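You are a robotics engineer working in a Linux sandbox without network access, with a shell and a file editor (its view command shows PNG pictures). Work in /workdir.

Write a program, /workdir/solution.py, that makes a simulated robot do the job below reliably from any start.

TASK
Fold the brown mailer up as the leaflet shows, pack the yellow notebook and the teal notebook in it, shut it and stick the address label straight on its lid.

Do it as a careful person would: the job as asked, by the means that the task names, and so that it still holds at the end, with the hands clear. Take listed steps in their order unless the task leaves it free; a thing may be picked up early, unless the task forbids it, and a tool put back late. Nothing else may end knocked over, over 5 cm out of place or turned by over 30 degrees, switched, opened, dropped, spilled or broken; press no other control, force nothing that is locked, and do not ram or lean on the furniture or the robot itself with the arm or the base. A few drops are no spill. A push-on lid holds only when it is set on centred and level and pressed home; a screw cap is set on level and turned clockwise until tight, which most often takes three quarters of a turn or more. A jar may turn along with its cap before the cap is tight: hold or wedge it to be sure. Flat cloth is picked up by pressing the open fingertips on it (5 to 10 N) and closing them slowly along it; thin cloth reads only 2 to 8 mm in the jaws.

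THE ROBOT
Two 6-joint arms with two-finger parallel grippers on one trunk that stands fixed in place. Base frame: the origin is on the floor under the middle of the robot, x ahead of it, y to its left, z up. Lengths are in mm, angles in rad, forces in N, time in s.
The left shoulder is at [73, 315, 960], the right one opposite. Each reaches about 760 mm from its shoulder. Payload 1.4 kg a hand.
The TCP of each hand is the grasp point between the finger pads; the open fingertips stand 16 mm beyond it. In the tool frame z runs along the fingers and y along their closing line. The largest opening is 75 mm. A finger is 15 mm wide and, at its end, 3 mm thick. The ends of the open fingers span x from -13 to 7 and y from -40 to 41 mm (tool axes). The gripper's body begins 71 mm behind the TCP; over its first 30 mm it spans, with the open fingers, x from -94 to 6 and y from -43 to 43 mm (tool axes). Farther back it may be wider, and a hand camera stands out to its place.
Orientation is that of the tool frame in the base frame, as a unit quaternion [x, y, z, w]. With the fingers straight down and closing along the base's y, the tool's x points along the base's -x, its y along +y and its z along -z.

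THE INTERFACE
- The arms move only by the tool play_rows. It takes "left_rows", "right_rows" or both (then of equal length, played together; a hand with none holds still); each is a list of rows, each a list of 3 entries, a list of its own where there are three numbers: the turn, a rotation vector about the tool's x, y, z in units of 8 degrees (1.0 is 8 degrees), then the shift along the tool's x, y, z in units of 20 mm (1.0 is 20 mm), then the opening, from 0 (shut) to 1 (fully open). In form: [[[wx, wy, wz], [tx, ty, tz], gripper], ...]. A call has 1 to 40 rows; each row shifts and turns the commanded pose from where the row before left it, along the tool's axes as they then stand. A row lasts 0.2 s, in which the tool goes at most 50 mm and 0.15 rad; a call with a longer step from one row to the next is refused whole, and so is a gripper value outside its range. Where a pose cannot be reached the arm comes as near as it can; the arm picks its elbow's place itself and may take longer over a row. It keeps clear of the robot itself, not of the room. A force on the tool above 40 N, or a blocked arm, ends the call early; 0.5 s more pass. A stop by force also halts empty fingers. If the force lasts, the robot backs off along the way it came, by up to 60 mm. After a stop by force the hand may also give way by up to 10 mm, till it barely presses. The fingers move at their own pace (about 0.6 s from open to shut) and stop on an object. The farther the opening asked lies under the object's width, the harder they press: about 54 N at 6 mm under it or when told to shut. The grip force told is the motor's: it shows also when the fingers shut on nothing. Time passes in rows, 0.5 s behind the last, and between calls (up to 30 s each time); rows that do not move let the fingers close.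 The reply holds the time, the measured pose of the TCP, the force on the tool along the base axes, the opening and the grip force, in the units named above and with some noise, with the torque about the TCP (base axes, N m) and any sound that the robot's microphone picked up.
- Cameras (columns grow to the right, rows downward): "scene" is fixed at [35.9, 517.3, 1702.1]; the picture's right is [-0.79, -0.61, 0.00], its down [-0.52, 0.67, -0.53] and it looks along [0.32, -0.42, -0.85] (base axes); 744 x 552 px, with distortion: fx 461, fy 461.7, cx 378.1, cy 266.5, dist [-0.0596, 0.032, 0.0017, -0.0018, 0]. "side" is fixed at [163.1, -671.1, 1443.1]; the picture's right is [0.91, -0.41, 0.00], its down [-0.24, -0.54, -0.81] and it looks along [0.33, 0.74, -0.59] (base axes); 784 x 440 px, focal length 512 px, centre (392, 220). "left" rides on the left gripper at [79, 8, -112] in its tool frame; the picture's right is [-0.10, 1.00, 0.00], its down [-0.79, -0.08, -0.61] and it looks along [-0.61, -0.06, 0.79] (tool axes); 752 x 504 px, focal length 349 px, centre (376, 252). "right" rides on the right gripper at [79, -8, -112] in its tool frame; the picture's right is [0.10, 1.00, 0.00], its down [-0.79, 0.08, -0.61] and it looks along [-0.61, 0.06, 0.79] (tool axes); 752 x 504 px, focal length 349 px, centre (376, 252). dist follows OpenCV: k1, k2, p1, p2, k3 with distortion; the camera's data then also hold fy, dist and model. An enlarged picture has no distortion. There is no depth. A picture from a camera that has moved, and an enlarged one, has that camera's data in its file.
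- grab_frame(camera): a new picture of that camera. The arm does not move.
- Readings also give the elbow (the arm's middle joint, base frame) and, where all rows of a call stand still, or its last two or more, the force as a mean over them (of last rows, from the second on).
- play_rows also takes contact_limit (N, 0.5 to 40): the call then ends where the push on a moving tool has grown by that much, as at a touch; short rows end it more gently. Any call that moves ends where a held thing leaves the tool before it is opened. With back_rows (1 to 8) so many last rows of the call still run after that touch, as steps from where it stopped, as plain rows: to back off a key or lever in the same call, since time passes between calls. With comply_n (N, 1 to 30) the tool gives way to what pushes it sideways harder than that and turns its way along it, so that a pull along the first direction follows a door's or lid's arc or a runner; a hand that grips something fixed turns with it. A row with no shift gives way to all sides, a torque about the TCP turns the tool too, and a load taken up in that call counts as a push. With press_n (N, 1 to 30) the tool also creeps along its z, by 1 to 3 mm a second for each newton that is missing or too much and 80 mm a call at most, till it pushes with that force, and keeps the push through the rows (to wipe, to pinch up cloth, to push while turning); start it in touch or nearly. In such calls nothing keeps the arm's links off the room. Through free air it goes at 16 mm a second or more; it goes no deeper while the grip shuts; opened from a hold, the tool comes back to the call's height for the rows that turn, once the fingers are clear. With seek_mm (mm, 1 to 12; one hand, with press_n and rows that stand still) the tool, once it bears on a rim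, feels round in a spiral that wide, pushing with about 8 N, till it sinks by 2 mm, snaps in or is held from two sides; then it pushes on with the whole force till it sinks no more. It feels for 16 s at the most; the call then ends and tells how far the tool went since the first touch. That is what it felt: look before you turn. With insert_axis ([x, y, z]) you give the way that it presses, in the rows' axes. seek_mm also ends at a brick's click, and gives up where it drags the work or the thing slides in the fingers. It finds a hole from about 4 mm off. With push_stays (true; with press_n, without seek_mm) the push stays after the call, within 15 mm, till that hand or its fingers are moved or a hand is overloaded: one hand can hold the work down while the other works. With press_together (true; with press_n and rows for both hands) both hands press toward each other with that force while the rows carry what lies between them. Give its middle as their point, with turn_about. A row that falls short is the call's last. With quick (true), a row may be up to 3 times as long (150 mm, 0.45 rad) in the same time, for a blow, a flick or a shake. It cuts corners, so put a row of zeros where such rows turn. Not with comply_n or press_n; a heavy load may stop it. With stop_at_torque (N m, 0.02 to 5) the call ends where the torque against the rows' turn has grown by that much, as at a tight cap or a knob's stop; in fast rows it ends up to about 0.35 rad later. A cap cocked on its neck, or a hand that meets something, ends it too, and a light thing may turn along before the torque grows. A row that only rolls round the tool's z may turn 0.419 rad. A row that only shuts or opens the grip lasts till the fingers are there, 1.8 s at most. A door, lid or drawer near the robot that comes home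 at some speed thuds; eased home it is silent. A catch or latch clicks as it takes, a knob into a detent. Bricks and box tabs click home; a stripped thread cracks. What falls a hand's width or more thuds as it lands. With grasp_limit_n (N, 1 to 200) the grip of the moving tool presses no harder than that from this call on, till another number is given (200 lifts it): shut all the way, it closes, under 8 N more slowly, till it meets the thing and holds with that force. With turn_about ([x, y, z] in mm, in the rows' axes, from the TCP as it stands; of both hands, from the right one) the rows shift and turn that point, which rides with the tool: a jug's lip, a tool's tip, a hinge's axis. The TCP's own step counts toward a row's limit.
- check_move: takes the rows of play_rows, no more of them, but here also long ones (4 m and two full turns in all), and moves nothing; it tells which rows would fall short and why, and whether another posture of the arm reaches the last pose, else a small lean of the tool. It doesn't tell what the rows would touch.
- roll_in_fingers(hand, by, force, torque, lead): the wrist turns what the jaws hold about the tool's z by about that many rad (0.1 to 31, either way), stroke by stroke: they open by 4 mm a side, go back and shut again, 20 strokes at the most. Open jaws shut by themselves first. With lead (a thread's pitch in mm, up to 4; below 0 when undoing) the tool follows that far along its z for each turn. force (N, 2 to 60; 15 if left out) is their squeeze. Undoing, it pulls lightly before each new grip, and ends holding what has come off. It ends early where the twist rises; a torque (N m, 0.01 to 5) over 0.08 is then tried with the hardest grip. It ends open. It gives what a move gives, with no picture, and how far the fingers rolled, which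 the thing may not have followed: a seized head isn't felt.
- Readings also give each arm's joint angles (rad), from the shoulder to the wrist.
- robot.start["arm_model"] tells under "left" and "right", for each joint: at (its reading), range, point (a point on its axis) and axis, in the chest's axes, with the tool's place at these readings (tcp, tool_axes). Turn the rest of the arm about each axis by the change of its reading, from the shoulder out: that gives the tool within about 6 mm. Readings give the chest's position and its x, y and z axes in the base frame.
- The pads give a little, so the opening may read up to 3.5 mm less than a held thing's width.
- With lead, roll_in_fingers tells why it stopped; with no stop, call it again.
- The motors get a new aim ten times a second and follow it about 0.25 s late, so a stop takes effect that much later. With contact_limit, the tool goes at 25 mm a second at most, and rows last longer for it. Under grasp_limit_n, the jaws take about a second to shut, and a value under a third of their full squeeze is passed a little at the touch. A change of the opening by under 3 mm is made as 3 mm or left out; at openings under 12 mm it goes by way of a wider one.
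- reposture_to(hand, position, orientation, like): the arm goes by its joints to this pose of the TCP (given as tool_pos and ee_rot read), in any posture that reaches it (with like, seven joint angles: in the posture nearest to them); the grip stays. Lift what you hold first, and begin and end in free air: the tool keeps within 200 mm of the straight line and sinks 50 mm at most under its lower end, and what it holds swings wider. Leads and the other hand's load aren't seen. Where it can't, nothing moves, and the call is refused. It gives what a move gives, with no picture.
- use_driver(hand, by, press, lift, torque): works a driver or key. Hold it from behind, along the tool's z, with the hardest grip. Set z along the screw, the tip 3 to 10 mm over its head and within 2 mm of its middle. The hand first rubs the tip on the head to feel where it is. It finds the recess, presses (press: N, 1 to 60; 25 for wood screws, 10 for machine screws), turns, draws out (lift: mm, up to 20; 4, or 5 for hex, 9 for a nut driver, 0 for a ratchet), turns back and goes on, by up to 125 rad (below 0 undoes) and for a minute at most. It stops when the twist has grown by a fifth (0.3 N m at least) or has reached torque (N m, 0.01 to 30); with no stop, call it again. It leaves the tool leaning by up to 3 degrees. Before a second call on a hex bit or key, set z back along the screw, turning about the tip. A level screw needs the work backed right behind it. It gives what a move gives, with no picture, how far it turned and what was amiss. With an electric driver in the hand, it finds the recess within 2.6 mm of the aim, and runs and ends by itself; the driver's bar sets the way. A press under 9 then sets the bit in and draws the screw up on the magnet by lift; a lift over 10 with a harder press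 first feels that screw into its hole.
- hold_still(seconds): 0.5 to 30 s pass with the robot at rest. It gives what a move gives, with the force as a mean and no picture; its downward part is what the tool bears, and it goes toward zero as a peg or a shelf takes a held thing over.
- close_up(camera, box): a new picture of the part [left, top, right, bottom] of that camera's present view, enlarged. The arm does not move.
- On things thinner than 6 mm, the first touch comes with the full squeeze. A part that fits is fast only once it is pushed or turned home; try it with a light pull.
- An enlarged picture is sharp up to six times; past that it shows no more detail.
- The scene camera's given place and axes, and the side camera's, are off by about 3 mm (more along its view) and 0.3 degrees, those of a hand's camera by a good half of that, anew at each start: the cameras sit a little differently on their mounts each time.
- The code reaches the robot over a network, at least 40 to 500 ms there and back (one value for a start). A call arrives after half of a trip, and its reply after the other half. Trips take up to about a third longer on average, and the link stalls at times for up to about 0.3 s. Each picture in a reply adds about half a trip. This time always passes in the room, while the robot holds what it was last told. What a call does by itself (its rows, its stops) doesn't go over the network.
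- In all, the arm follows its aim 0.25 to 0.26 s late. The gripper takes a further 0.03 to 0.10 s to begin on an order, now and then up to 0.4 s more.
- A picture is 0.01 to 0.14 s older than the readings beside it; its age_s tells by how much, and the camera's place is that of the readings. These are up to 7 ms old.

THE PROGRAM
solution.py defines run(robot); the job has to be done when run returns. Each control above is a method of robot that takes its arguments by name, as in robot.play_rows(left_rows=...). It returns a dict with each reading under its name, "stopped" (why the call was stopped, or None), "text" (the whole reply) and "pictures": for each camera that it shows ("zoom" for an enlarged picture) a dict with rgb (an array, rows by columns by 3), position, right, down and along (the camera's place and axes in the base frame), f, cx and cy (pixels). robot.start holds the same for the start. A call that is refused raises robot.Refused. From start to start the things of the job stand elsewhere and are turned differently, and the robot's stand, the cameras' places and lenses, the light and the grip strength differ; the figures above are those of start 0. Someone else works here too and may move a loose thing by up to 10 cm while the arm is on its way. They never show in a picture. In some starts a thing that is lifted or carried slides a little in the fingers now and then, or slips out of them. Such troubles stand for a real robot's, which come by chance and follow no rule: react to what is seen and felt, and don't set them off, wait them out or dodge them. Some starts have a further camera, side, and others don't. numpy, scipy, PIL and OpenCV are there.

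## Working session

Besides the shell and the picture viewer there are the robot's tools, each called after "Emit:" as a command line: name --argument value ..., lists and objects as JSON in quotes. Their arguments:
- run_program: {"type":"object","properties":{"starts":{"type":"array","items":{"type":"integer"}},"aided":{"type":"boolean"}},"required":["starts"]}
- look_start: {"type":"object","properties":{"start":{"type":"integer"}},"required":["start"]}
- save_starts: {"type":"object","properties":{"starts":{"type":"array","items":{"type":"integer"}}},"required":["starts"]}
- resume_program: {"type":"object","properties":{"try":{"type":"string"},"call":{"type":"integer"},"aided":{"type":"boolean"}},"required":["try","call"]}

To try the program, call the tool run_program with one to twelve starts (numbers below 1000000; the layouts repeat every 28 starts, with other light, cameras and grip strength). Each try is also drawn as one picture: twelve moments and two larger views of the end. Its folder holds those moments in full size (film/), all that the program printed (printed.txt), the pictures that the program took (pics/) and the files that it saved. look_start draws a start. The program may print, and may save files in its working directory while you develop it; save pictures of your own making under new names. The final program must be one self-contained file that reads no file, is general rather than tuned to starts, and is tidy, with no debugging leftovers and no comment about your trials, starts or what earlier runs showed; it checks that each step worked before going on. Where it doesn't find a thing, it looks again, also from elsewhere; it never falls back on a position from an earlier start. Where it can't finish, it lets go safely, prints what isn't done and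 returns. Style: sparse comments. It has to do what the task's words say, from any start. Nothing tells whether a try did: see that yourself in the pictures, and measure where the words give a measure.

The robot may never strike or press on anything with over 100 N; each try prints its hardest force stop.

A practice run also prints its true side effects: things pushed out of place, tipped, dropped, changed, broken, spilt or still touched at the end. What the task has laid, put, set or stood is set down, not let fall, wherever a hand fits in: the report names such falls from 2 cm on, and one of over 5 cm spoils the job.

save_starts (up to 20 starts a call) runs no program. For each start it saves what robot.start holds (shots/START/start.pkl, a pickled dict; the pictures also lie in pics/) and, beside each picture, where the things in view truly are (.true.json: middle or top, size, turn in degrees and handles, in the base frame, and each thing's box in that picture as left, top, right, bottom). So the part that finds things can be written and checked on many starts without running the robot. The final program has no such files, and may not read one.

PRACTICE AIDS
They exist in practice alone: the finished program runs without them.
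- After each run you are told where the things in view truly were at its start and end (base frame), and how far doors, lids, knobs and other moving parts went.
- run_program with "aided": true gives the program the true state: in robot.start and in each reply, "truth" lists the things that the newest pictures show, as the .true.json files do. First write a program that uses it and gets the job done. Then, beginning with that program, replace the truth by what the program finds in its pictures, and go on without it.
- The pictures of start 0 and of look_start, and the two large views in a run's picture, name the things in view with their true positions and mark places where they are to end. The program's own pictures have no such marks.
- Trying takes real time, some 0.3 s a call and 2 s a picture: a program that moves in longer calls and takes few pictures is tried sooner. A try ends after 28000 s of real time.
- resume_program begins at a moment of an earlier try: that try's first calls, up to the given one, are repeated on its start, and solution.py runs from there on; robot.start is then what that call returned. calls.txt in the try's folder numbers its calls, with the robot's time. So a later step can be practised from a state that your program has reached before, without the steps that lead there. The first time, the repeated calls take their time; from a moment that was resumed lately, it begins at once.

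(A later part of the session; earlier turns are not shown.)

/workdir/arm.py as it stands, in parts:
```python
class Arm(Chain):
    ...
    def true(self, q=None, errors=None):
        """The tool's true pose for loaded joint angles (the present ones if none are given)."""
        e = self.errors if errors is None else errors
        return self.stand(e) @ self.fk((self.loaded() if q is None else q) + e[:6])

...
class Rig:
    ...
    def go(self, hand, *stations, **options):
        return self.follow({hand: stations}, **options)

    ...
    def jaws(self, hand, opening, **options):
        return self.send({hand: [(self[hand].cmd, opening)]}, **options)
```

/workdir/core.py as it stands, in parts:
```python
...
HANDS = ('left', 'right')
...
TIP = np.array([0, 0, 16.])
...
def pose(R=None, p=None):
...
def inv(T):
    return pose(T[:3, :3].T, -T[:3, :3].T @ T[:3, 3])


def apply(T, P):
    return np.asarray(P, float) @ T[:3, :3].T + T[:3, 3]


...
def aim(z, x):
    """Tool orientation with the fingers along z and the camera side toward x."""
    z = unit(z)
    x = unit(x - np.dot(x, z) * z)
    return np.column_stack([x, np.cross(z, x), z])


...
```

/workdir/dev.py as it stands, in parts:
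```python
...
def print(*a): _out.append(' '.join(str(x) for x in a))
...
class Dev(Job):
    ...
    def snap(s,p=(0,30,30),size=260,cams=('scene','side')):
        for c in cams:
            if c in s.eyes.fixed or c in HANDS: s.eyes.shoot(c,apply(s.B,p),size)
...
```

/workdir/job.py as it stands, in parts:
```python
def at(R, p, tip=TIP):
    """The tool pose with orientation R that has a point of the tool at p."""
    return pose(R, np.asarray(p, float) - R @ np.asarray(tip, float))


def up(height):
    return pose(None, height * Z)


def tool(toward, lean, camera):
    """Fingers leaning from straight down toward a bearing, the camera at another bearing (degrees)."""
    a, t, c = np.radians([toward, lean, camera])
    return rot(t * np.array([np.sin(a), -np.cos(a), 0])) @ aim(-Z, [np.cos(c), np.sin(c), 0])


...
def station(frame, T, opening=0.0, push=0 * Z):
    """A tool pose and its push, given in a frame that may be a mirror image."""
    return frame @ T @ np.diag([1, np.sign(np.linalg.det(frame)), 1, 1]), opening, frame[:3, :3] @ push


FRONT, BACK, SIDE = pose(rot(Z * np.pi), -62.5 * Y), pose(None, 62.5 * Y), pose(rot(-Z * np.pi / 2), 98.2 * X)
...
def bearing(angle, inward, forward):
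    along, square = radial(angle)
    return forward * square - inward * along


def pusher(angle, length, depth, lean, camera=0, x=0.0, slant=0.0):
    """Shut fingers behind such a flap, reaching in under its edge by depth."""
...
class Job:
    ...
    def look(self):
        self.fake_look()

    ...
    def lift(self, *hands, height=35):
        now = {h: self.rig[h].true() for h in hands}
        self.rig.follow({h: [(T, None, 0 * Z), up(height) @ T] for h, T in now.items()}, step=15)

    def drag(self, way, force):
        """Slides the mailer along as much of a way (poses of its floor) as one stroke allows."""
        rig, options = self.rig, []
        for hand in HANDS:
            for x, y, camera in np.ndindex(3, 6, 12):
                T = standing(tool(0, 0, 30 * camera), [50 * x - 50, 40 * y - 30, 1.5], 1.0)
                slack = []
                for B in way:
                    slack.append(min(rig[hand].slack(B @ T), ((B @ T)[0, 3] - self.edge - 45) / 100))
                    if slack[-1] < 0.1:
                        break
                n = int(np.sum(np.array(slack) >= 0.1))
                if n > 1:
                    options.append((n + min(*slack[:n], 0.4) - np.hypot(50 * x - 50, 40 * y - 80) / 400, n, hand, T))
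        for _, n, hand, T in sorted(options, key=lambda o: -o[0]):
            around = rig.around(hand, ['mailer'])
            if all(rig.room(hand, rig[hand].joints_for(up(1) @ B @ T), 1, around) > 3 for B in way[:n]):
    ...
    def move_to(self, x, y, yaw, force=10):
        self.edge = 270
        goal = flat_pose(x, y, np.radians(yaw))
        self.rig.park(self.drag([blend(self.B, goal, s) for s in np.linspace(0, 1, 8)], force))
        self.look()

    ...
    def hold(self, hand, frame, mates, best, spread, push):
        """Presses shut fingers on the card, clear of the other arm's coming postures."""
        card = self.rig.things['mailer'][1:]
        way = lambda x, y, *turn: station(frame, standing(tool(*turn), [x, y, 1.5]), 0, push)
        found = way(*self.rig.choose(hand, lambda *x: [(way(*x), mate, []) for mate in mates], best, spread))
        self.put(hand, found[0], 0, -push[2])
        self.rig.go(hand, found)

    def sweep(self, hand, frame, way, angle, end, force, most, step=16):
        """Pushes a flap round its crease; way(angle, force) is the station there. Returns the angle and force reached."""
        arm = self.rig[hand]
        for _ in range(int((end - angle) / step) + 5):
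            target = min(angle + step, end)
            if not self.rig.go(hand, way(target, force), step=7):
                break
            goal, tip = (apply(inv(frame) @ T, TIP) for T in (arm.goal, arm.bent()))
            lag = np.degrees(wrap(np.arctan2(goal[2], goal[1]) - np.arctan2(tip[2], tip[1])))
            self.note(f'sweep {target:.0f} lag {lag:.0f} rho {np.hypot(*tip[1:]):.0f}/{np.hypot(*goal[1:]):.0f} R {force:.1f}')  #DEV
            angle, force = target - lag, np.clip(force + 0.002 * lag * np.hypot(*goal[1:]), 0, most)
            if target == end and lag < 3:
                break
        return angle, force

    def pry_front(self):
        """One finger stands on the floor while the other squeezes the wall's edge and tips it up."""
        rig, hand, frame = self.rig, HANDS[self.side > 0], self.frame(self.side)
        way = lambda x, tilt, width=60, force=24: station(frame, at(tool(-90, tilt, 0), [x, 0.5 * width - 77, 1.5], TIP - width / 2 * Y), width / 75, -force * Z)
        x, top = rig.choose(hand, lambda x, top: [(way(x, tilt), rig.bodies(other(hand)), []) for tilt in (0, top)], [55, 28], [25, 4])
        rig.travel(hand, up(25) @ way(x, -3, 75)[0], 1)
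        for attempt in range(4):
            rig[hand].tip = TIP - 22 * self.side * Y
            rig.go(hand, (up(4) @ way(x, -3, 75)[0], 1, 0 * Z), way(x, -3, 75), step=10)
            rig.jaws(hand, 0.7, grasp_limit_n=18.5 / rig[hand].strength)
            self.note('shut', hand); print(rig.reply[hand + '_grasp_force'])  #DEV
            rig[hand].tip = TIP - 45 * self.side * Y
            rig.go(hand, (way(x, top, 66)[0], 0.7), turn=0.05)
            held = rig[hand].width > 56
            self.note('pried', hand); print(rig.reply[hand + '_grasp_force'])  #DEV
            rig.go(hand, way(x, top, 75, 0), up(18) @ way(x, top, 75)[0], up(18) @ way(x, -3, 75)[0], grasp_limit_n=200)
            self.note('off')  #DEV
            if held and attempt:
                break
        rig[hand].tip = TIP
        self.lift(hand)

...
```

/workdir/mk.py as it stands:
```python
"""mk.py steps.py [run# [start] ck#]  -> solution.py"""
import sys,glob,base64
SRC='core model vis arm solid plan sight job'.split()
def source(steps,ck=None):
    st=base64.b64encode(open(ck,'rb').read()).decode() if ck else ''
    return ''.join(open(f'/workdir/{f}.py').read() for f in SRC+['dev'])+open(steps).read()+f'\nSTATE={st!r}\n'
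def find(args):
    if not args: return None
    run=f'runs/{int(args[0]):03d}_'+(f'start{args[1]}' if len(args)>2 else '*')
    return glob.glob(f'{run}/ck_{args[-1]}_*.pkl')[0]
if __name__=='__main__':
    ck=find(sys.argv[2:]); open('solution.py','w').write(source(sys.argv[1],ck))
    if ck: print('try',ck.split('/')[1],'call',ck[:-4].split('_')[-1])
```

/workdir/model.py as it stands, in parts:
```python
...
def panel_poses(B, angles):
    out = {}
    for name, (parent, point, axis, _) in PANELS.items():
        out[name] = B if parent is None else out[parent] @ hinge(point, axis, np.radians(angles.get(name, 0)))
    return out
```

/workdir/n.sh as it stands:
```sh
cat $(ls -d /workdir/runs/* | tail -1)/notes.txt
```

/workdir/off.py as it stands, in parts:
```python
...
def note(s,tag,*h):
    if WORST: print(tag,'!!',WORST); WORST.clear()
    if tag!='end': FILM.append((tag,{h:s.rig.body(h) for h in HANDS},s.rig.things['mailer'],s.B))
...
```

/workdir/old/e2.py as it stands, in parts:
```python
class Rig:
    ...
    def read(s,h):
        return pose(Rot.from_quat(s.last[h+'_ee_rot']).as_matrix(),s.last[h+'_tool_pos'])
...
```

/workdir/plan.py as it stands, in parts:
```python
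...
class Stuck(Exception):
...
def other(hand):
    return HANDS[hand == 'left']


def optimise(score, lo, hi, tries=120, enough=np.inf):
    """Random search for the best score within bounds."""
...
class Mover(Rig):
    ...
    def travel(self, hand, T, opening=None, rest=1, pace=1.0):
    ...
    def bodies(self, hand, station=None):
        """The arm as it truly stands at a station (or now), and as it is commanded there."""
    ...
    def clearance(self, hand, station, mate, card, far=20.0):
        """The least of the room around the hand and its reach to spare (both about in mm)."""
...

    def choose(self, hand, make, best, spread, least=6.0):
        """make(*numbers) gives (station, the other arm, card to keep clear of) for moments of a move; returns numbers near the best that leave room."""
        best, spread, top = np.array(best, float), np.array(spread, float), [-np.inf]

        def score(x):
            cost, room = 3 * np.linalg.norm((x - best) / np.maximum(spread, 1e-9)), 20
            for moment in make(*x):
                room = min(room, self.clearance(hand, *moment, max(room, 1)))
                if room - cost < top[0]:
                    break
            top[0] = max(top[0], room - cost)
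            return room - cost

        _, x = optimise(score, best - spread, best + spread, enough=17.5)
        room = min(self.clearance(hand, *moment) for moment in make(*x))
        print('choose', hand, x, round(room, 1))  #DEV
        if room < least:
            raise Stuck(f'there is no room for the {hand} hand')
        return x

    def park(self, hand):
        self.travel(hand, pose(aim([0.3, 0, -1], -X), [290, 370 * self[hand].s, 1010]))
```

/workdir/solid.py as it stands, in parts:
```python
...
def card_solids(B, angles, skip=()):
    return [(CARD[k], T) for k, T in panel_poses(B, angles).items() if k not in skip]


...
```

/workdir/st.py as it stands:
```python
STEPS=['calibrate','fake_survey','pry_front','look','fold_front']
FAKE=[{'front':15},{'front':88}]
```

View /workdir/v/a.jpg

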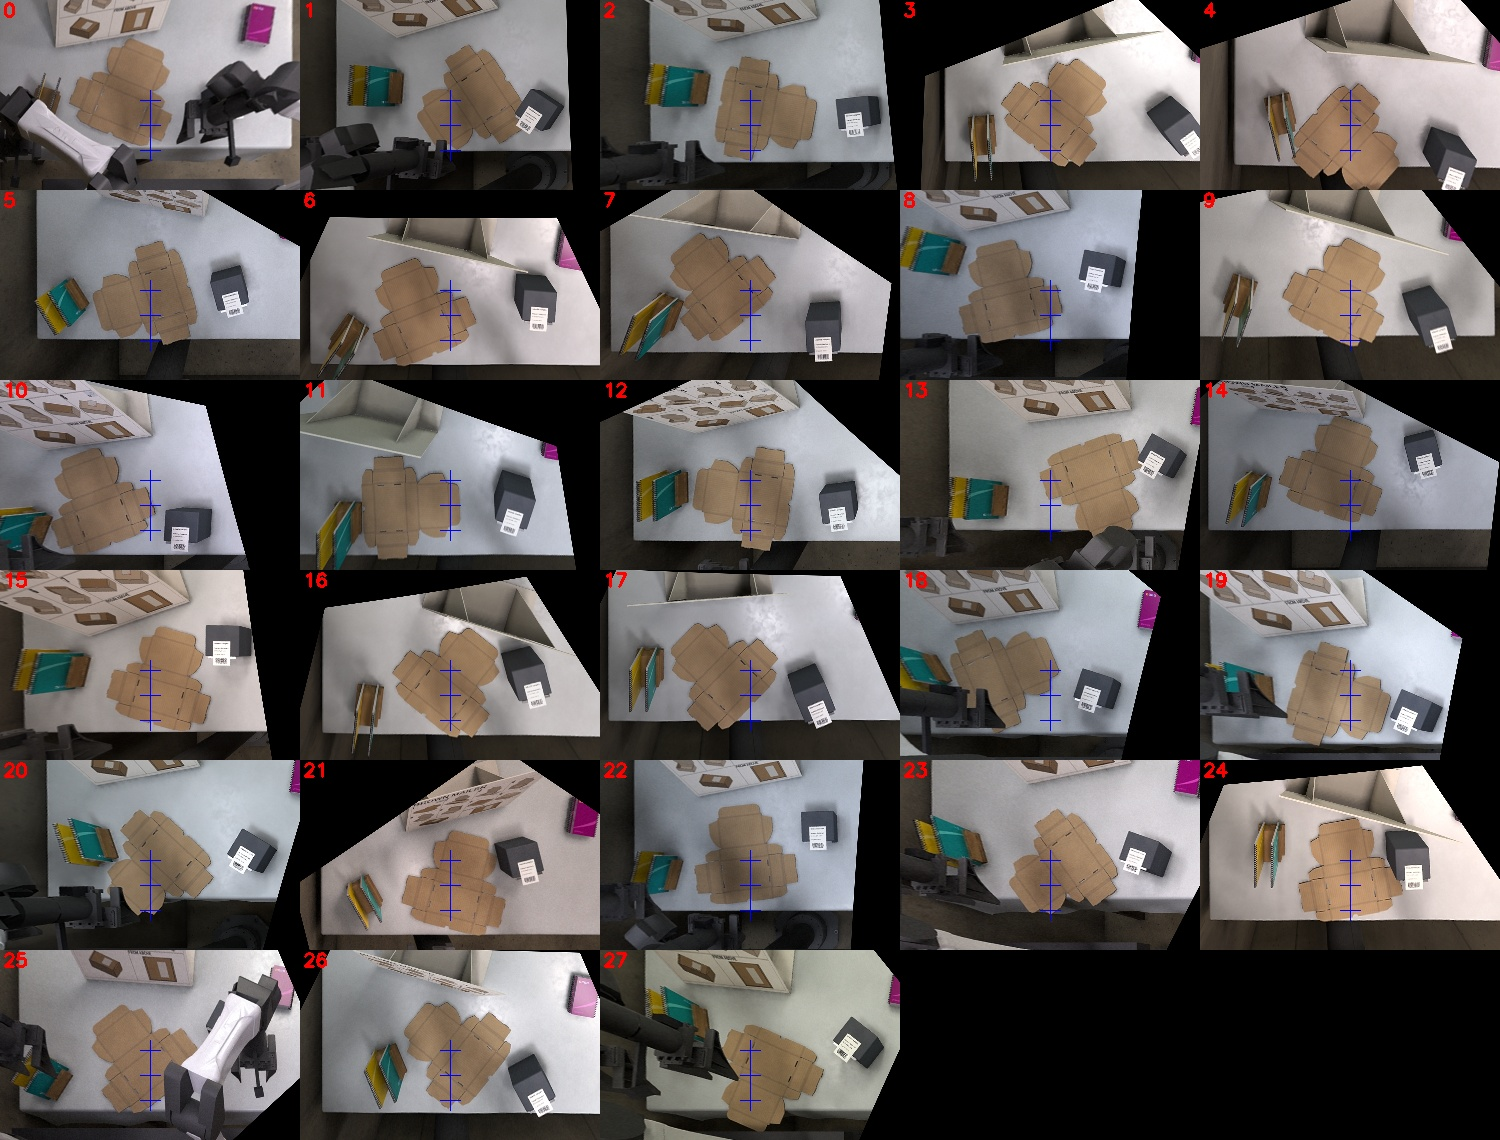

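```bash
cd /workdir && echo "STEPS=['calibrate','fake_survey']" > st.py && python mk.py st.py
```

```text
(no output)
```

Emit:
run_program --starts '[19,12]' --aided true

```text
start 19: the program ran to its end; ended at 103 s after 50 calls; force stops 0; side effects: none; picture: runs/039_start19/film.png
truly, at the start (base frame, mm): brown mailer middle [400.0, 119.0, 761.0], turned 163.0 degrees; yellow notebook middle [401.0, 386.0, 815.0], turned 180.0 degrees; brown mailer inside top [399.0, 116.0, 763.0], turned 163.0 degrees; teal notebook middle [405.0, 330.0, 815.0], turned 180.0 degrees; address label middle [278.0, -277.0, 835.0], turned -113.0 degrees; brown mailer right front ear middle [309.0, 237.0, 761.0], turned to -0.0 degrees (shut 90.0, open 0.0); brown mailer right lid wing middle [249.0, -16.0, 761.0], turned to 0.0 degrees (shut 90.0, open 0.0); brown mailer right back ear middle [258.0, 74.0, 761.0], turned to 0.0 degrees (shut 90.0, open 0.0); brown mailer right outer wall middle [283.0, 156.0, 761.0], turned to 0.0 degrees (shut 90.0, open 0.0); brown mailer lid middle [349.0, -44.0, 761.0], turned to -0.0 degrees (shut 90.0, open 0.0); brown mailer right wall top middle [257.0, 164.0, 761.0], turned to 0.0 degrees (shut 90.0, open 0.0); brown mailer right inner wall middle [232.0, 172.0, 761.0], turned to 0.0 degrees (shut 90.0, open 0.0); brown mailer back wall middle [374.0, 37.0, 761.0], turned to -0.0 degrees (shut 90.0, open 0.0); brown mailer front wall middle [426.0, 202.0, 761.0], turned to 0.0 degrees (shut 90.0, open 0.0); sample holder middle [403.0, 358.0, 776.0], turned -85.0 degrees; brown mailer tuck flap middle [325.0, -122.0, 761.0], turned to -0.0 degrees (shut 90.0, open 0.0)
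truly, at the end (base frame, mm): brown mailer middle [400.0, 119.0, 761.0], turned 163.0 degrees; yellow notebook middle [401.0, 386.0, 815.0], turned 180.0 degrees; brown mailer inside top [399.0, 116.0, 763.0], turned 163.0 degrees; teal notebook middle [405.0, 330.0, 815.0], turned 180.0 degrees; address label middle [278.0, -277.0, 835.0], turned -113.0 degrees; label feeder middle [315.0, -293.0, 797.0], turned -113.0 degrees; sample holder middle [403.0, 358.0, 776.0], turned -85.0 degrees; brown mailer right front ear middle [309.0, 237.0, 761.0], turned to -0.0 degrees (shut 90.0, open 0.0); brown mailer right inner wall middle [232.0, 172.0, 761.0], turned to 0.0 degrees (shut 90.0, open 0.0); brown mailer right wall top middle [257.0, 164.0, 761.0], turned to 0.0 degrees (shut 90.0, open 0.0); brown mailer right outer wall middle [283.0, 156.0, 761.0], turned to 0.0 degrees (shut 90.0, open 0.0); brown mailer front wall middle [426.0, 202.0, 761.0], turned to 0.0 degrees (shut 90.0, open 0.0); brown mailer tuck flap middle [325.0, -122.0, 761.0], turned to -0.0 degrees (shut 90.0, open 0.0); brown mailer right back ear middle [258.0, 74.0, 761.0], turned to 0.0 degrees (shut 90.0, open 0.0); brown mailer left front ear middle [542.0, 164.0, 761.0], turned to -0.0 degrees (shut 90.0, open 0.0); brown mailer left lid wing middle [448.0, -78.0, 761.0], turned to 0.0 degrees (shut 90.0, open 0.0)
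truly, parts that move: brown mailer right front ear turns from 90 (shut) to 0 (open) degrees: -0 at the start, -0 to -0 on the way, -0 at the end; brown mailer right lid wing turns from 90 (shut) to 0 (open) degrees: 0 at the start, 0 to 0 on the way, 0 at the end; brown mailer right back ear turns from 90 (shut) to 0 (open) degrees: 0 at the start, 0 to 0 on the way, 0 at the end; brown mailer right outer wall turns from 90 (shut) to 0 (open) degrees: 0 at the start, 0 to 0 on the way, 0 at the end; brown mailer lid turns from 90 (shut) to 0 (open) degrees: -0 at the start, -0 to -0 on the way, -0 at the end; brown mailer right wall top turns from 90 (shut) to 0 (open) degrees: 0 at the start, 0 to 0 on the way, 0 at the end; brown mailer right inner wall turns from 90 (shut) to 0 (open) degrees: 0 at the start, 0 to 0 on the way, 0 at the end; brown mailer back wall turns from 90 (shut) to 0 (open) degrees: -0 at the start, -0 to -0 on the way, -0 at the end

start 12: the program ran to its end; ended at 87 s after 50 calls; force stops 0; side effects: none; picture: runs/039_start12/film.png
truly, at the start (base frame, mm): brown mailer middle [425.0, -58.0, 761.0], turned -9.0 degrees; yellow notebook middle [470.0, 321.0, 815.0], turned 0.0 degrees; brown mailer inside top [426.0, -54.0, 763.0], turned -9.0 degrees; teal notebook middle [471.0, 265.0, 815.0], turned 0.0 degrees; address label middle [393.0, -377.0, 835.0], turned -82.0 degrees; brown mailer left front ear middle [292.0, -124.0, 761.0], turned to -0.0 degrees (shut 90.0, open 0.0); brown mailer left outer wall middle [304.0, -40.0, 761.0], turned to 0.0 degrees (shut 90.0, open 0.0); brown mailer left wall top middle [277.0, -35.0, 761.0], turned to 0.0 degrees (shut 90.0, open 0.0); brown mailer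 front wall middle [412.0, -143.0, 761.0], turned to 0.0 degrees (shut 90.0, open 0.0); brown mailer left inner wall middle [251.0, -31.0, 761.0], turned to 0.0 degrees (shut 90.0, open 0.0); brown mailer left back ear middle [317.0, 45.0, 761.0], turned to 0.0 degrees (shut 90.0, open 0.0); brown mailer left lid wing middle [348.0, 130.0, 761.0], turned to 0.0 degrees (shut 90.0, open 0.0); brown mailer back wall middle [438.0, 28.0, 761.0], turned to -0.0 degrees (shut 90.0, open 0.0); brown mailer right front ear middle [533.0, -161.0, 761.0], turned to -0.0 degrees (shut 90.0, open 0.0); brown mailer right outer wall middle [546.0, -76.0, 761.0], turned to 0.0 degrees (shut 90.0, open 0.0); brown mailer lid middle [451.0, 112.0, 761.0], turned to -0.0 degrees (shut 90.0, open 0.0)
truly, at the end (base frame, mm): brown mailer middle [425.0, -58.0, 761.0], turned -9.0 degrees; yellow notebook middle [470.0, 321.0, 815.0], turned 0.0 degrees; brown mailer inside top [426.0, -54.0, 763.0], turned -9.0 degrees; teal notebook middle [471.0, 265.0, 815.0], turned 0.0 degrees; address label middle [393.0, -377.0, 835.0], turned -82.0 degrees; label feeder middle [433.0, -371.0, 797.0], turned -82.0 degrees; sample holder middle [470.0, 293.0, 776.0], turned -89.0 degrees; brown mailer left lid wing middle [348.0, 130.0, 761.0], turned to 0.0 degrees (shut 90.0, open 0.0); brown mailer tuck flap middle [463.0, 192.0, 761.0], turned to -0.0 degrees (shut 90.0, open 0.0); brown mailer left front ear middle [292.0, -124.0, 761.0], turned to -0.0 degrees (shut 90.0, open 0.0); brown mailer front wall middle [412.0, -143.0, 761.0], turned to 0.0 degrees (shut 90.0, open 0.0); brown mailer lid middle [451.0, 112.0, 761.0], turned to -0.0 degrees (shut 90.0, open 0.0); brown mailer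 left back ear middle [317.0, 45.0, 761.0], turned to 0.0 degrees (shut 90.0, open 0.0); brown mailer right front ear middle [533.0, -161.0, 761.0], turned to -0.0 degrees (shut 90.0, open 0.0); brown mailer left outer wall middle [304.0, -40.0, 761.0], turned to 0.0 degrees (shut 90.0, open 0.0); brown mailer left wall top middle [277.0, -35.0, 761.0], turned to 0.0 degrees (shut 90.0, open 0.0)
truly, parts that move: brown mailer left front ear turns from 90 (shut) to 0 (open) degrees: -0 at the start, -0 to -0 on the way, -0 at the end; brown mailer left outer wall turns from 90 (shut) to 0 (open) degrees: 0 at the start, 0 to 0 on the way, 0 at the end; brown mailer left wall top turns from 90 (shut) to 0 (open) degrees: 0 at the start, 0 to 0 on the way, 0 at the end; brown mailer front wall turns from 90 (shut) to 0 (open) degrees: 0 at the start, 0 to 0 on the way, 0 at the end; brown mailer left inner wall turns from 90 (shut) to 0 (open) degrees: 0 at the start, 0 to 0 on the way, 0 at the end; brown mailer left back ear turns from 90 (shut) to 0 (open) degrees: 0 at the start, 0 to 0 on the way, 0 at the end; brown mailer left lid wing turns from 90 (shut) to 0 (open) degrees: 0 at the start, 0 to 0 on the way, 0 at the end; brown mailer back wall turns from 90 (shut) to 0 (open) degrees: -0 at the start, -0 to -0 on the way, -0 at the end
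```

```bash
cd /workdir && python - <<'E'
s=open('job.py').read()
a=s.index('    def pry_front'); 
s=s[:a]+'''    def edge(self, frame, panel, point):
        """Angle and distance of a point of a panel, seen from the crease of a frame."""
        p = apply(inv(frame) @ panel_poses(self.B, self.angles)[panel], point)
        return np.degrees(np.arctan2(p[2], p[1])), np.hypot(*p[1:])

    def pry(self, hand, way, top, force, inward):
        """Bears on the cut edge of a flat flap and lifts it by friction, far enough to leave a set."""
        rig = self.rig
        rig.travel(hand, way(0, 0, 0, [0, 10, 25])[0], 0)
        rig.go(hand, way(0, 0, 0, [0, 10, 4]), way(0, -2, 0, [0, 10, 0]), way(0, -2, inward + 2), step=5, rest=1)
        self.note('touch', hand)  #DEV
        rig.go(hand, *[way(angle, force * min(1, angle / 8), inward) for angle in np.linspace(0, top, 9)[1:]], step=6)
        self.note('pried', hand)  #DEV
        rig.go(hand, way(top - 10, 0, 0), way(top - 10, 0, 0, [0, 20, 10]), step=10)
        self.note('off', hand)  #DEV

    def pry_front(self):
        """One finger stands on the floor while the other squeezes the wall's edge and tips it up."""
        rig, hand, frame = self.rig, HANDS[self.side > 0], self.frame(self.side)
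        way = lambda x, tilt, width=60, force=22: station(frame, at(tool(-90, tilt, 0), [x, 0.5 * width - 77, 1.5], TIP - width / 2 * Y), width / 75, -force * Z)
        x, top = rig.choose(hand, lambda x, top: [(way(x, tilt), rig.bodies(other(hand)), []) for tilt in (0, top)], [55, 28], [25, 4])
        rig.travel(hand, up(25) @ way(x, -3, 75)[0], 1)
        for _ in range(2):
            rig[hand].tip = TIP - 22 * self.side * Y
            rig.go(hand, (up(4) @ way(x, -3, 75)[0], 1, 0 * Z), way(x, -3, 75), step=10)
            rig.jaws(hand, 0.7, grasp_limit_n=18.5 / rig[hand].strength)
            rig[hand].tip = TIP - 45 * self.side * Y
            rig.go(hand, (way(x, top, 66)[0], 0.7), turn=0.05)
            self.note('pried', hand)  #DEV
            rig.go(hand, way(x, top, 75, 0), up(18) @ way(x, top, 75)[0], up(18) @ way(x, -3, 75)[0], grasp_limit_n=200)
        rig[hand].tip = TIP
        self.lift(hand)

    def fold_back(self):
        rig, hand, frame = self.rig, HANDS[self.side > 0], self.frame(self.side) @ BACK
        length, first = 212.5, 0

        def way(angle, force, inward=0, away=0 * Z):
            T = pusher(angle, length, np.interp(angle, [60, 85, 105], [first, 40, 75]), np.interp(angle, [0, 30, 90], [5, 22, 35]), 0, 20, 10)
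            return station(frame, pose(None, away) @ T, 0, bearing(angle, inward, force))

        mates = [(rig.bodies(hand, way(angle, 2)), card_solids(self.B, dict(self.angles, back=angle), ['floor'])) for angle in (143, 110)]
        rig.travel(hand, way(0, 0, 0, [0, 10, 110])[0], 0)
        self.hold(other(hand), self.frame(self.side), mates, [20, -30, 110, 42, 20], [30, 5, 25, 8, 30], np.array([0, 1.5, -18]))
        self.pry(hand, way, 32, 1.3, 3)
        self.look()
        start, length = self.edge(frame, 'tuck', [0, 275, 0])
        first = np.clip(length * np.sin(np.radians(start)) - 3, 4, 18)
        rig.go(hand, way(start, 0, 0, [0, 18, 30]), way(start, 0, 0, [0, 18, 0]), way(start, 0), step=10)
        self.note('under', hand, other(hand))  #DEV
        self.sweep(hand, frame, way, start, 147, 1.3, 4, step=14)
        self.note('over', hand, other(hand))  #DEV
        rig.go(hand, *[way(angle, 0) for angle in (125, 105, 85, 70)], way(70, 0, 0, [0, 20, 60]), step=18)
        self.lift(other(hand), height=60)
        self.look()

    def fold_front(self):
        rig, hand, frame = self.rig, HANDS[self.side < 0], self.frame(self.side) @ FRONT
        start = self.angles['front']
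        depth = np.clip(48 * np.sin(np.radians(start)) - 3, 4, 12)

        def way(angle, force, inward=None, away=0 * Z):
            T = pusher(angle, 48, np.interp(angle, [60, 90], [depth, 10]), np.interp(angle, [20, 140], [18, 30]), 180, 40, -10)
            return station(frame, pose(None, away) @ T, 0, bearing(angle, np.interp(angle, [25, 60], [5, 0]) if inward is None else inward, force))

        rig.travel(hand, way(start, 0, 0, [0, 40, 70])[0], 0)
        mates = [(rig.bodies(hand, way(angle, 7)), card_solids(self.B, dict(self.angles, front=angle), ['floor', 'outerL', 'outerR'])) for angle in (150, 20, 50, 90, 130)]
        self.hold(other(hand), self.frame(self.side), mates, [60, 15, 200, 15, 0], [30, 20, 90, 20, 80], np.array([0, -4.5, -24]))
        rig.travel(hand, way(start, 0, 0, [0, 12, 20])[0], 0)
        rig.go(hand, way(start, 0, 0, [0, 12, 0]), way(start, 0), step=5)
        self.note('touch', hand, other(hand))  #DEV
        self.sweep(hand, frame, way, start, 146, 5, 9)
        rig.go(hand, way(110, 0), way(62, 0), way(62, 0, 0, [0, 15, 40]), step=15)
        self.lift(other(hand), height=60)
        self.look()
'''
s=s.replace("""        card = self.rig.things['mailer'][1:]
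""","").replace("[(way(*x), mate, []) for mate in mates]","[(way(*x), *mate) for mate in mates]")
s=s.replace("self.edge - 45","self.rim - 45").replace("self.edge = 270","self.rim = 270")
s=s.replace("rig.go(hand, way(target, force), step=7)","rig.go(hand, way((angle + target) / 2, force), way(target, force), step=10)").replace("if not self.rig.go(hand, way(target, force), step=7):","if not self.rig.go(hand, way(target, force), step=7 + 5 * (most < 5)):")
open('job.py','w').write(s)
E
grep -n "def sweep" -A 14 job.py
cat > st.py <<'E'
STEPS=['calibrate','fake_survey','pry_front','look','fold_back','fold_front']
FAKE=[{'front':15},{'back':8},{'back':77},{'front':77}]
E
python off.py st.py 39 19 2
```

```text
128:    def sweep(self, hand, frame, way, angle, end, force, most, step=16):
129-        """Pushes a flap round its crease; way(angle, force) is the station there. Returns the angle and force reached."""
130-        arm = self.rig[hand]
131-        for _ in range(int((end - angle) / step) + 5):
132-            target = min(angle + step, end)
133-            if not self.rig.go(hand, way((angle + target) / 2, force), way(target, force), step=10):
134-                break
135-            goal, tip = (apply(inv(frame) @ T, TIP) for T in (arm.goal, arm.bent()))
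136-            lag = np.degrees(wrap(np.arctan2(goal[2], goal[1]) - np.arctan2(tip[2], tip[1])))
137-            self.note(f'sweep {target:.0f} lag {lag:.0f} rho {np.hypot(*tip[1:]):.0f}/{np.hypot(*goal[1:]):.0f} R {force:.1f}')  #DEV
138-            angle, force = target - lag, np.clip(force + 0.002 * lag * np.hypot(*goal[1:]), 0, most)
139-            if target == end and lag < 3:
140-                break
141-        return angle, force
142-
choose right [55. 28.] -62.2Traceback (most recent call last):
  File "/workdir/off.py", line 53, in <module>
    t=time.time(); eval('job.'+step+('' if '(' in step else '()')); job.note('end'); print('==',step,f"{time.time()-t:.1f}s cpu, t={job.rig.reply['t']:.0f}")
                   ~~~~^^^^^^^^^^^^^^^^^^^^^^^^^^^^^^^^^^^^^^^^^^^
  File "<string>", line 1, in <module>
  File "<string>", line 1017, in pry_front
  File "<string>", line 668, in choose
Stuck: there is no room for the right hand
```

```bash
cd /workdir && python - <<'E'
s=open('plan.py').read()
s=s.replace('''    def choose(self, hand, make, best, spread, least=6.0):
        """make(*numbers) gives (station, the other arm, card to keep clear of) for moments of a move; returns numbers near the best that leave room."""
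''','''    def fit(self, hand, make, best, spread):
        """make(*numbers) gives (station, the other arm, card to keep clear of) for moments of a move. Finds numbers near the best that leave room."""
''')
s=s.replace('''        _, x = optimise(score, best - spread, best + spread, enough=17.5)
        room = min(self.clearance(hand, *moment) for moment in make(*x))
        print('choose', hand, x, round(room, 1))  #DEV
        if room < least:
            raise Stuck(f'there is no room for the {hand} hand')
        return x

    def park(self, hand):
        self.travel(hand, pose(aim([0.3, 0, -1], -X), [290, 370 * self[hand].s, 1010]))
''','''        mark, x = optimise(score, best - spread, best + spread, enough=17.5)
        room = min(self.clearance(hand, *moment) for moment in make(*x))
        print('fit', hand, x, round(room, 1))  #DEV
        return mark if room > 5 else -np.inf, x

    def choose(self, hand, make, best, spread):
        mark, x = self.fit(hand, make, best, spread)
        if mark == -np.inf:
            raise Stuck(f'there is no room for the {hand} hand')
        return x

    def either(self, make, best, spread, hands=HANDS):
        """Like choose, for a move of one hand alone; make gives (station, card). Parks the other hand and returns the better one too."""
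        found = {}
        for h in hands:
            mate = self.bodies(other(h), (self.home(other(h)), 1, 0 * Z))
            found[h] = self.fit(h, lambda *x: [(s, mate, card) for s, card in make(*x)], best, spread)
            if found[h][0] >= 17.5:
                break
        hand = max(found, key=lambda h: found[h][0])
        if found[hand][0] == -np.inf:
            raise Stuck('there is no room for a hand')
        self.park(other(hand))
        return hand, found[hand][1]

    def home(self, hand):
        return pose(aim([0.3, 0, -1], -X), [290, 370 * self[hand].s, 1010])

    def park(self, hand):
        if np.abs(self[hand].true() - self.home(hand)).max() > 15:
            self.travel(hand, self.home(hand))
''')
open('plan.py','w').write(s)
s=open('job.py').read()
s=s.replace("rig, hand, frame = self.rig, HANDS[self.side > 0], self.frame(self.side)\n","rig, frame = self.rig, self.frame(self.side)\n")
s=s.replace("x, top = rig.choose(hand, lambda x, top: [(way(x, tilt), rig.bodies(other(hand)), []) for tilt in (0, top)], [55, 28], [25, 4])","hand, (x, top) = rig.either(lambda x, top: [(way(x, tilt), []) for tilt in (0, top)], [55, 28], [25, 4])")
s=s.replace("self.rig.go(hand, way((angle + target) / 2, force), way(target, force), step=10)","self.rig.go(hand, way(target, force), step=8)")
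open('job.py','w').write(s)
E
python off.py st.py 39 19 2; sed -i "s/^STEPS=.*/STEPS=['calibrate','fake_survey','sides','pry_front','look','fold_back','fold_front']\nDev.sides=lambda s:setattr(s,'side',1 if s.B[0,0]<0 else -1)/" st.py;  python off.py st.py 39 12 2
```

```text
fit left [55. 28.] 20.0
pried !! {'left table': -1.1}
pried !! {'left table': -1.1}
== pry_front 0.5s cpu, t=129
== look 0.0s cpu, t=129
fit left [  4.5 -31.9  96.2  50.    8.9] 14.8
touch !! {'right stand': 9.1}
under !! {'right stand': 7.9, 'right feeder': 6.5}
== fold_back 2.2s cpu, t=179
fit right [ 56.8   9.5 202.7  25.5  -0.3] 20.0
touch !! {'left holder': 9.4}
== fold_front 1.3s cpu, t=208
== sides 0.0s cpu, t=87
fit left [80. 28.] -41.8
fit right [55. 28.] 20.0
pried !! {'right table': -1.1}
pried !! {'right table': -1.1}
== pry_front 0.5s cpu, t=112
== look 0.0s cpu, t=112
fit right [ 30.6 -34.5  99.8  50.   21.4] 15.8
touch !! {'left holder': -23.9}
pried !! {'left holder': -15.9}
under !! {'left holder': -20.6}
sweep 22 lag 0 rho 202/202 R 1.3 !! {'left holder': -11.9}
== fold_back 2.3s cpu, t=163
fit left [ 71.7  10.  214.   19.8   0.7] 20.0
== fold_front 1.3s cpu, t=192
```

```bash
cd /workdir && python mk.py st.py 39 19 2
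```

```text
try 039_start19 call 50
```

Emit:
resume_program --try "039_start19" --call 50 --aided true

```text
start 19: the program ran to its end; ended at 228 s after 61 calls; force stops 1, the hardest at 40 N; side effects: none; picture: runs/040_start19/film.png
truly, at the start (base frame, mm): brown mailer middle [400.0, 119.0, 761.0], turned 163.0 degrees; yellow notebook middle [401.0, 386.0, 815.0], turned 180.0 degrees; brown mailer inside top [399.0, 116.0, 763.0], turned 163.0 degrees; teal notebook middle [405.0, 330.0, 815.0], turned 180.0 degrees; address label middle [278.0, -277.0, 835.0], turned -113.0 degrees; brown mailer right front ear middle [309.0, 237.0, 761.0], turned to -0.0 degrees (shut 90.0, open 0.0); brown mailer right lid wing middle [249.0, -16.0, 761.0], turned to 0.0 degrees (shut 90.0, open 0.0); brown mailer right back ear middle [258.0, 74.0, 761.0], turned to 0.0 degrees (shut 90.0, open 0.0); brown mailer right outer wall middle [283.0, 156.0, 761.0], turned to 0.0 degrees (shut 90.0, open 0.0); brown mailer lid middle [349.0, -44.0, 761.0], turned to -0.0 degrees (shut 90.0, open 0.0); brown mailer right wall top middle [257.0, 164.0, 761.0], turned to 0.0 degrees (shut 90.0, open 0.0); brown mailer right inner wall middle [232.0, 172.0, 761.0], turned to 0.0 degrees (shut 90.0, open 0.0); brown mailer back wall middle [374.0, 37.0, 761.0], turned to -0.0 degrees (shut 90.0, open 0.0); brown mailer front wall middle [426.0, 202.0, 761.0], turned to 0.0 degrees (shut 90.0, open 0.0); sample holder middle [403.0, 358.0, 776.0], turned -85.0 degrees; brown mailer tuck flap middle [325.0, -122.0, 761.0], turned to -0.0 degrees (shut 90.0, open 0.0)
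truly, at the end (base frame, mm): brown mailer middle [400.0, 115.0, 762.0], turned 163.0 degrees; yellow notebook middle [401.0, 386.0, 815.0], turned 180.0 degrees; brown mailer inside top [399.0, 111.0, 763.0], turned 163.0 degrees; teal notebook middle [405.0, 330.0, 815.0], turned 180.0 degrees; address label middle [278.0, -277.0, 835.0], turned -113.0 degrees; brown mailer right outer wall middle [283.0, 151.0, 762.0], turned to 0.6 degrees (shut 90.0, open 0.0); brown mailer front wall middle [425.0, 198.0, 762.0], turned to -0.0 degrees (shut 90.0, open 0.0); brown mailer back wall middle [375.0, 32.0, 762.0], turned to 0.1 degrees (shut 90.0, open 0.0); brown mailer right back ear middle [258.0, 69.0, 762.0], turned to 0.2 degrees (shut 90.0, open 0.0); brown mailer right wall top middle [256.0, 159.0, 762.0], turned to -0.0 degrees (shut 90.0, open 0.0); brown mailer left front ear middle [542.0, 161.0, 762.0], turned to 0.1 degrees (shut 90.0, open 0.0); brown mailer right inner wall middle [231.0, 166.0, 762.0], turned to -0.0 degrees (shut 90.0, open 0.0); brown mailer right front ear middle [307.0, 232.0, 762.0], turned to 0.0 degrees (shut 90.0, open 0.0); brown mailer right lid wing middle [250.0, -21.0, 762.0], turned to -0.0 degrees (shut 90.0, open 0.0); brown mailer left outer wall middle [517.0, 80.0, 762.0], turned to 0.3 degrees (shut 90.0, open 0.0); brown mailer lid middle [350.0, -49.0, 762.0], turned to 0.1 degrees (shut 90.0, open 0.0)
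truly, parts that move: brown mailer right front ear turns from 90 (shut) to 0 (open) degrees: -0 at the start, -0 to -0 on the way, 0 at the end; brown mailer right lid wing turns from 90 (shut) to 0 (open) degrees: 0 at the start, 0 to 0 on the way, -0 at the end; brown mailer right back ear turns from 90 (shut) to 0 (open) degrees: 0 at the start, 0 to 0.2 on the way, 0.2 at the end; brown mailer right outer wall turns from 90 (shut) to 0 (open) degrees: 0 at the start, 0 to 0.7 on the way, 0.6 at the end; brown mailer lid turns from 90 (shut) to 0 (open) degrees: -0 at the start, -0 to 0.1 on the way, 0.1 at the end; brown mailer right wall top turns from 90 (shut) to 0 (open) degrees: 0 at the start, 0 to 0 on the way, -0 at the end; brown mailer right inner wall turns from 90 (shut) to 0 (open) degrees: 0 at the start, 0 to 0 on the way, -0 at the end; brown mailer back wall turns from 90 (shut) to 0 (open) degrees: -0 at the start, -0 to 0.1 on the way, 0.1 at the end
```

```bash
cd /workdir && sh n.sh
```

```text
== sides
done 1s #51 t=104 B=(403.8,118.9,162.7) 
== pry_front
fit left [55. 28.] 20.0
pried #56 t=120 B=(403.9,117.6,162.9)  |l e=[ 0.6 -0.9 -5.9] F=[ -0.6  -2.1 -18.6] w=53
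  [60] stopped in r .. ol passed its limit at 40 N (the readings are from after the stop); the commanded pose is now the measured one
pried #60 t=134 B=(403.8,115.6,163.0) front=1 |l e=None F=[-0.1  0.1 -0.3] w=54
done 37s #63 t=140 B=(403.5,114.2,163.1) 
== look
done 3s #66 t=142 B=(403.5,114.2,163.1) 
== fold_back
fit left [  8.  -33.3  92.   50.    6. ] 15.8
touch #72 t=157 B=(403.8,114.4,163.2)  |r e=[ 0.4 -3.4  2.1] F=[-0.5 -4.1 -0.4] w=0
pried #73 t=163 B=(403.8,114.4,163.2) tuck=1 |r e=[ -1.8 -16.6   8. ] F=[ 0.1 -0.1  0.1] w=0
off #74 t=165 B=(403.8,114.4,163.2)  |r e=[ 1.4  0.2 -0.9] F=[0.1 0.1 1.5] w=0
under #77 t=169 B=(403.8,114.4,163.2)  |r e=[ 2.9 17.3  1.9] F=[ 0.5 -3.  -4.2] w=0 |l e=[-1.9 -2.8 -7. ] F=[  0.5   0.1 -16.8] w=0
sweep 14 lag -1 rho 209/212 R 1.3 #78 t=171 B=(403.8,114.4,163.2) 
sweep 29 lag -1 rho 208/211 R 1.0 #79 t=173 B=(403.8,114.4,163.2) 
sweep 44 lag -1 rho 209/209 R 0.4 #80 t=175 B=(403.8,114.4,163.2) 
sweep 59 lag 0 rho 207/208 R 0.0 #81 t=177 B=(403.8,114.4,163.2) 
sweep 73 lag 1 rho 188/189 R 0.1 #82 t=179 B=(403.8,114.4,163.2) 
sweep 87 lag 0 rho 168/168 R 0.3 #83 t=181 B=(403.8,114.4,163.2) 
sweep 101 lag -0 rho 142/143 R 0.3 #84 t=183 B=(403.8,114.4,163.2) 
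sweep 115 lag 0 rho 132/135 R 0.3 #85 t=185 B=(403.8,114.4,163.2) 
sweep 128 lag -0 rho 132/135 R 0.4 #86 t=187 B=(403.8,114.4,163.2) 
sweep 142 lag -1 rho 131/135 R 0.4 #87 t=188 B=(403.8,114.4,163.2) 
sweep 147 lag -1 rho 132/135 R 0.3 #88 t=190 B=(403.8,114.4,163.2) 
over #88 t=190 B=(403.8,114.4,163.2)  |r e=[ 0.4  1.6 -2.7] F=[-0.1  0.3  0.4] w=0 |l e=[-1.7 -2.7 -6.9] F=[  0.7   0.5 -17.5] w=0
done 63s #93 t=198 B=(403.8,114.4,163.2) 
== fold_front
fit right [ 55.3  21.4 235.8  19.5   9.7] 20.0
touch #99 t=212 B=(403.8,114.4,163.2) front=-0 |l e=[ 1.5 26.5  3.5] F=[ 0.5 -0.   2.5] w=0 |r e=[ 0.9  7.6 -3.7] F=[  0.1  -4.2 -24.9] w=0
sweep 17 lag -48 rho 27/48 R 5.0 #100 t=213 B=(403.8,114.4,163.2) 
sweep 81 lag -1 rho 39/39 R 0.4 #101 t=215 B=(403.8,114.4,163.2) 
sweep 98 lag 2 rho 35/37 R 0.3 #102 t=216 B=(403.8,114.4,163.2) 
sweep 112 lag 2 rho 35/36 R 0.5 #103 t=217 B=(403.8,114.4,163.2) 
sweep 126 lag 0 rho 34/36 R 0.6 #104 t=218 B=(403.8,114.6,163.4) 
sweep 142 lag -1 rho 32/36 R 0.6 #105 t=219 B=(403.8,114.8,163.2) 
sweep 146 lag -1 rho 32/36 R 0.6 #106 t=220 B=(403.8,114.8,163.2) 
done 28s #111 t=228 B=(403.8,114.8,163.2) 
```

```bash
cd /workdir && ls runs/040_start19 runs/040_start19/film && python - <<'E'
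import pickle,numpy as np
np.set_printoptions(precision=2,suppress=True,linewidth=200)
L=pickle.load(open('runs/040_start19/log.pkl','rb'))
for i,(n,k,r) in enumerate(L[:24]):
    if n=='play_rows':
        h='left' if 'left_rows' in k else 'right'
        print(50+i,h,len(k[h+'_rows']),{a:b for a,b in k.items() if 'rows' not in a},r['t'],r[h+'_tool_pos'],r[h+'_gripper_width'],r[h+'_grasp_force'],r[h+'_wrist_force'])
E
```

```text
runs/040_start19:
calls.txt
ck_3_51.pkl
ck_4_63.pkl
ck_5_66.pkl
ck_6_93.pkl
ck_7_111.pkl
film
film.png
log.pkl
notes.txt
pics
printed.txt
shots.pkl
solution.py

runs/040_start19/film:
00_0s.png
01_18s.png
02_37s.png
03_56s.png
04_72s.png
05_87s.png
06_104s.png
07_120s.png
08_149s.png
09_175s.png
10_196s.png
11_228s.png
52 right 2 {} 104.8 [289.5, -363.2, 1005.6] 0.0 40.3 [2.1, -1.2, 0.4]
53 left 15 {} 108.7 [371.4, 210.5, 802.1] 75.0 0.1 [0.0, 0.1, 1.6]
54 left 10 {} 111.4 [371.8, 212.8, 776.3] 74.9 0.1 [2.7, -0.8, 22.7]
55 left 1 {'grasp_limit_n': 26.151832460732983} 117.2 [371.7, 212.1, 776.2] 62.1 23.8 [-1.7, 1.4, 22.7]
56 left 11 {} 120.1 [370.1, 198.4, 792.5] 52.8 0.1 [-3.5, 2.2, 21.8]
57 left 15 {'grasp_limit_n': 200} 123.8 [371.4, 211.3, 797.5] 74.8 0.0 [1.4, -0.7, 0.0]
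58 left 9 {} 126.4 [371.6, 211.9, 776.2] 74.6 0.0 [2.8, -1.2, 24.7]
59 left 1 {'grasp_limit_n': 26.151832460732983} 132.1 [371.9, 211.8, 776.2] 58.8 23.0 [1.7, -0.2, 23.7]
60 left 11 {} 133.5 [368.7, 211.6, 781.4] 54.3 0.1 [1.1, 0.4, 0.5]
61 left 13 {'grasp_limit_n': 200} 136.8 [375.6, 210.6, 795.1] 74.8 0.1 [-0.3, -1.5, 1.6]
62 left 4 {} 138.3 [379.0, 209.3, 827.8] 74.8 0.1 [-1.5, 0.3, -2.0]
67 right 9 {} 144.2 [293.0, -158.7, 882.6] 0.0 40.4 [0.1, -0.5, 1.0]
68 left 13 {} 149.0 [407.2, 159.0, 802.7] 0.0 39.9 [-8.1, -1.3, 2.7]
69 left 9 {} 151.6 [407.7, 162.2, 767.6] 0.0 40.7 [-2.6, -1.0, 20.7]
70 left 2 {} 152.7 [407.0, 160.5, 767.9] 0.0 39.6 [0.2, 1.5, 19.2]
71 right 4 {} 154.3 [292.6, -159.6, 797.4] 0.0 40.1 [-0.1, 0.7, 0.8]
72 right 11 {} 157.3 [298.1, -145.8, 774.4] 0.0 40.3 [-3.4, -5.9, 4.5]
73 right 24 {} 162.8 [314.3, -108.9, 888.7] 0.0 40.0 [0.2, -0.9, -4.5]
```

View /workdir/runs/040_start19/film.png

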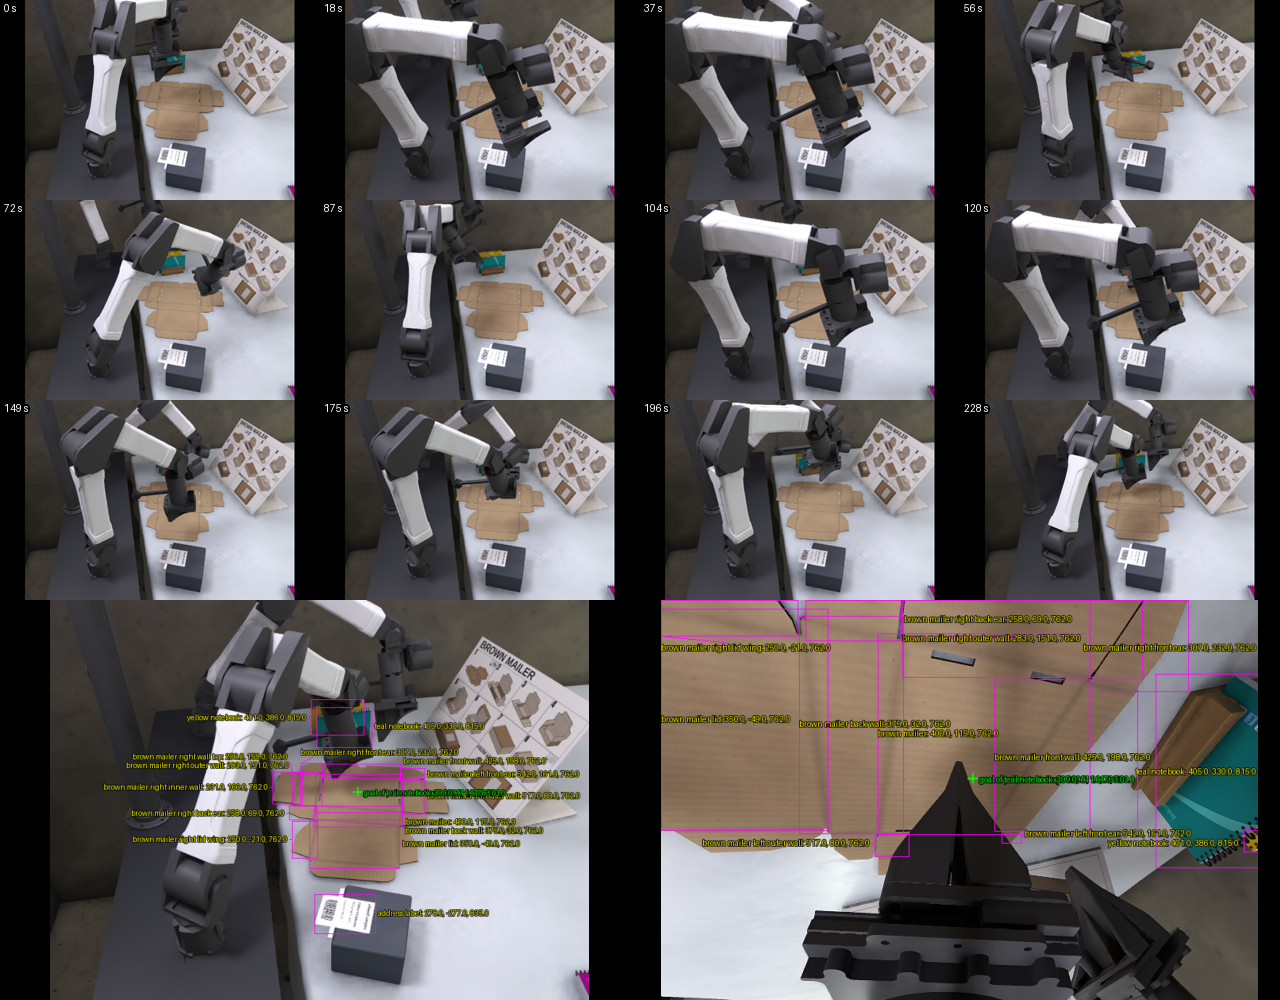

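```bash
cd /workdir && cat > st.py <<'E'
STEPS=['calibrate','fake_survey','sides','pry_front','look','exp']
def exp(s):
    rig,hand,frame=s.rig,'right',s.frame(s.side)@BACK
    rig.travel(hand,station(frame,up(110)@pusher(0,222,0,5,0,20,10))[0],0)
    s.hold('left',s.frame(1),[(rig.bodies(hand),[])],[8,-30,92,45,6],[1,1,1,1,1],np.array([0,1.5,-18]))
    for lean,slant,down,N in ((5,10,2,3),(5,0,5,3),(-4,0,5,3),(15,0,5,3),(5,0,5,5)):
        def way(angle,force,inward=0,away=0*Z): return station(frame,pose(None,away)@pusher(angle,212.5,0,lean,0,20,slant),0,bearing(angle,inward,force))
        print('--',lean,slant,down,N)
        rig.go(hand,way(0,0,0,[0,10,25]),step=20)
        rig.go(hand,way(0,0,0,[0,8,4]),way(0,-down,0,[0,8,0]),step=6,rest=1); s.note('down',hand)
        rig.go(hand,way(0,-down,down+N),step=5,rest=1); s.note('in',hand); s.snap((20,275,0),30,['right','side'][1:])
        rig.go(hand,way(0,0,N),rest=1); s.note('ease',hand)
        for a in (2,6,18):
            rig.go(hand,way(a,1.3*min(1,a/15),N),step=6); s.note(f'a{a}',hand)
        rig.go(hand,way(10,0,0,[0,15,0]),step=15)
Dev.exp=exp
E
python off.py st.py 40 5 && python mk.py st.py 40 5
```

```text
fit left [  8. -30.  92.  45.   6.] 20.0
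-- 5 10 2 3
down !! {'right feeder': 9.5}
-- 5 0 5 3
-- -4 0 5 3
-- 15 0 5 3
down !! {'right feeder': -1.6}
in !! {'right feeder': -0.3}
ease !! {'right feeder': 4.8}
a2 !! {'right feeder': 5.9}
a6 !! {'right feeder': 7.8}
-- 5 0 5 5
== exp 1.1s cpu, t=217
try 040_start19 call 66
```

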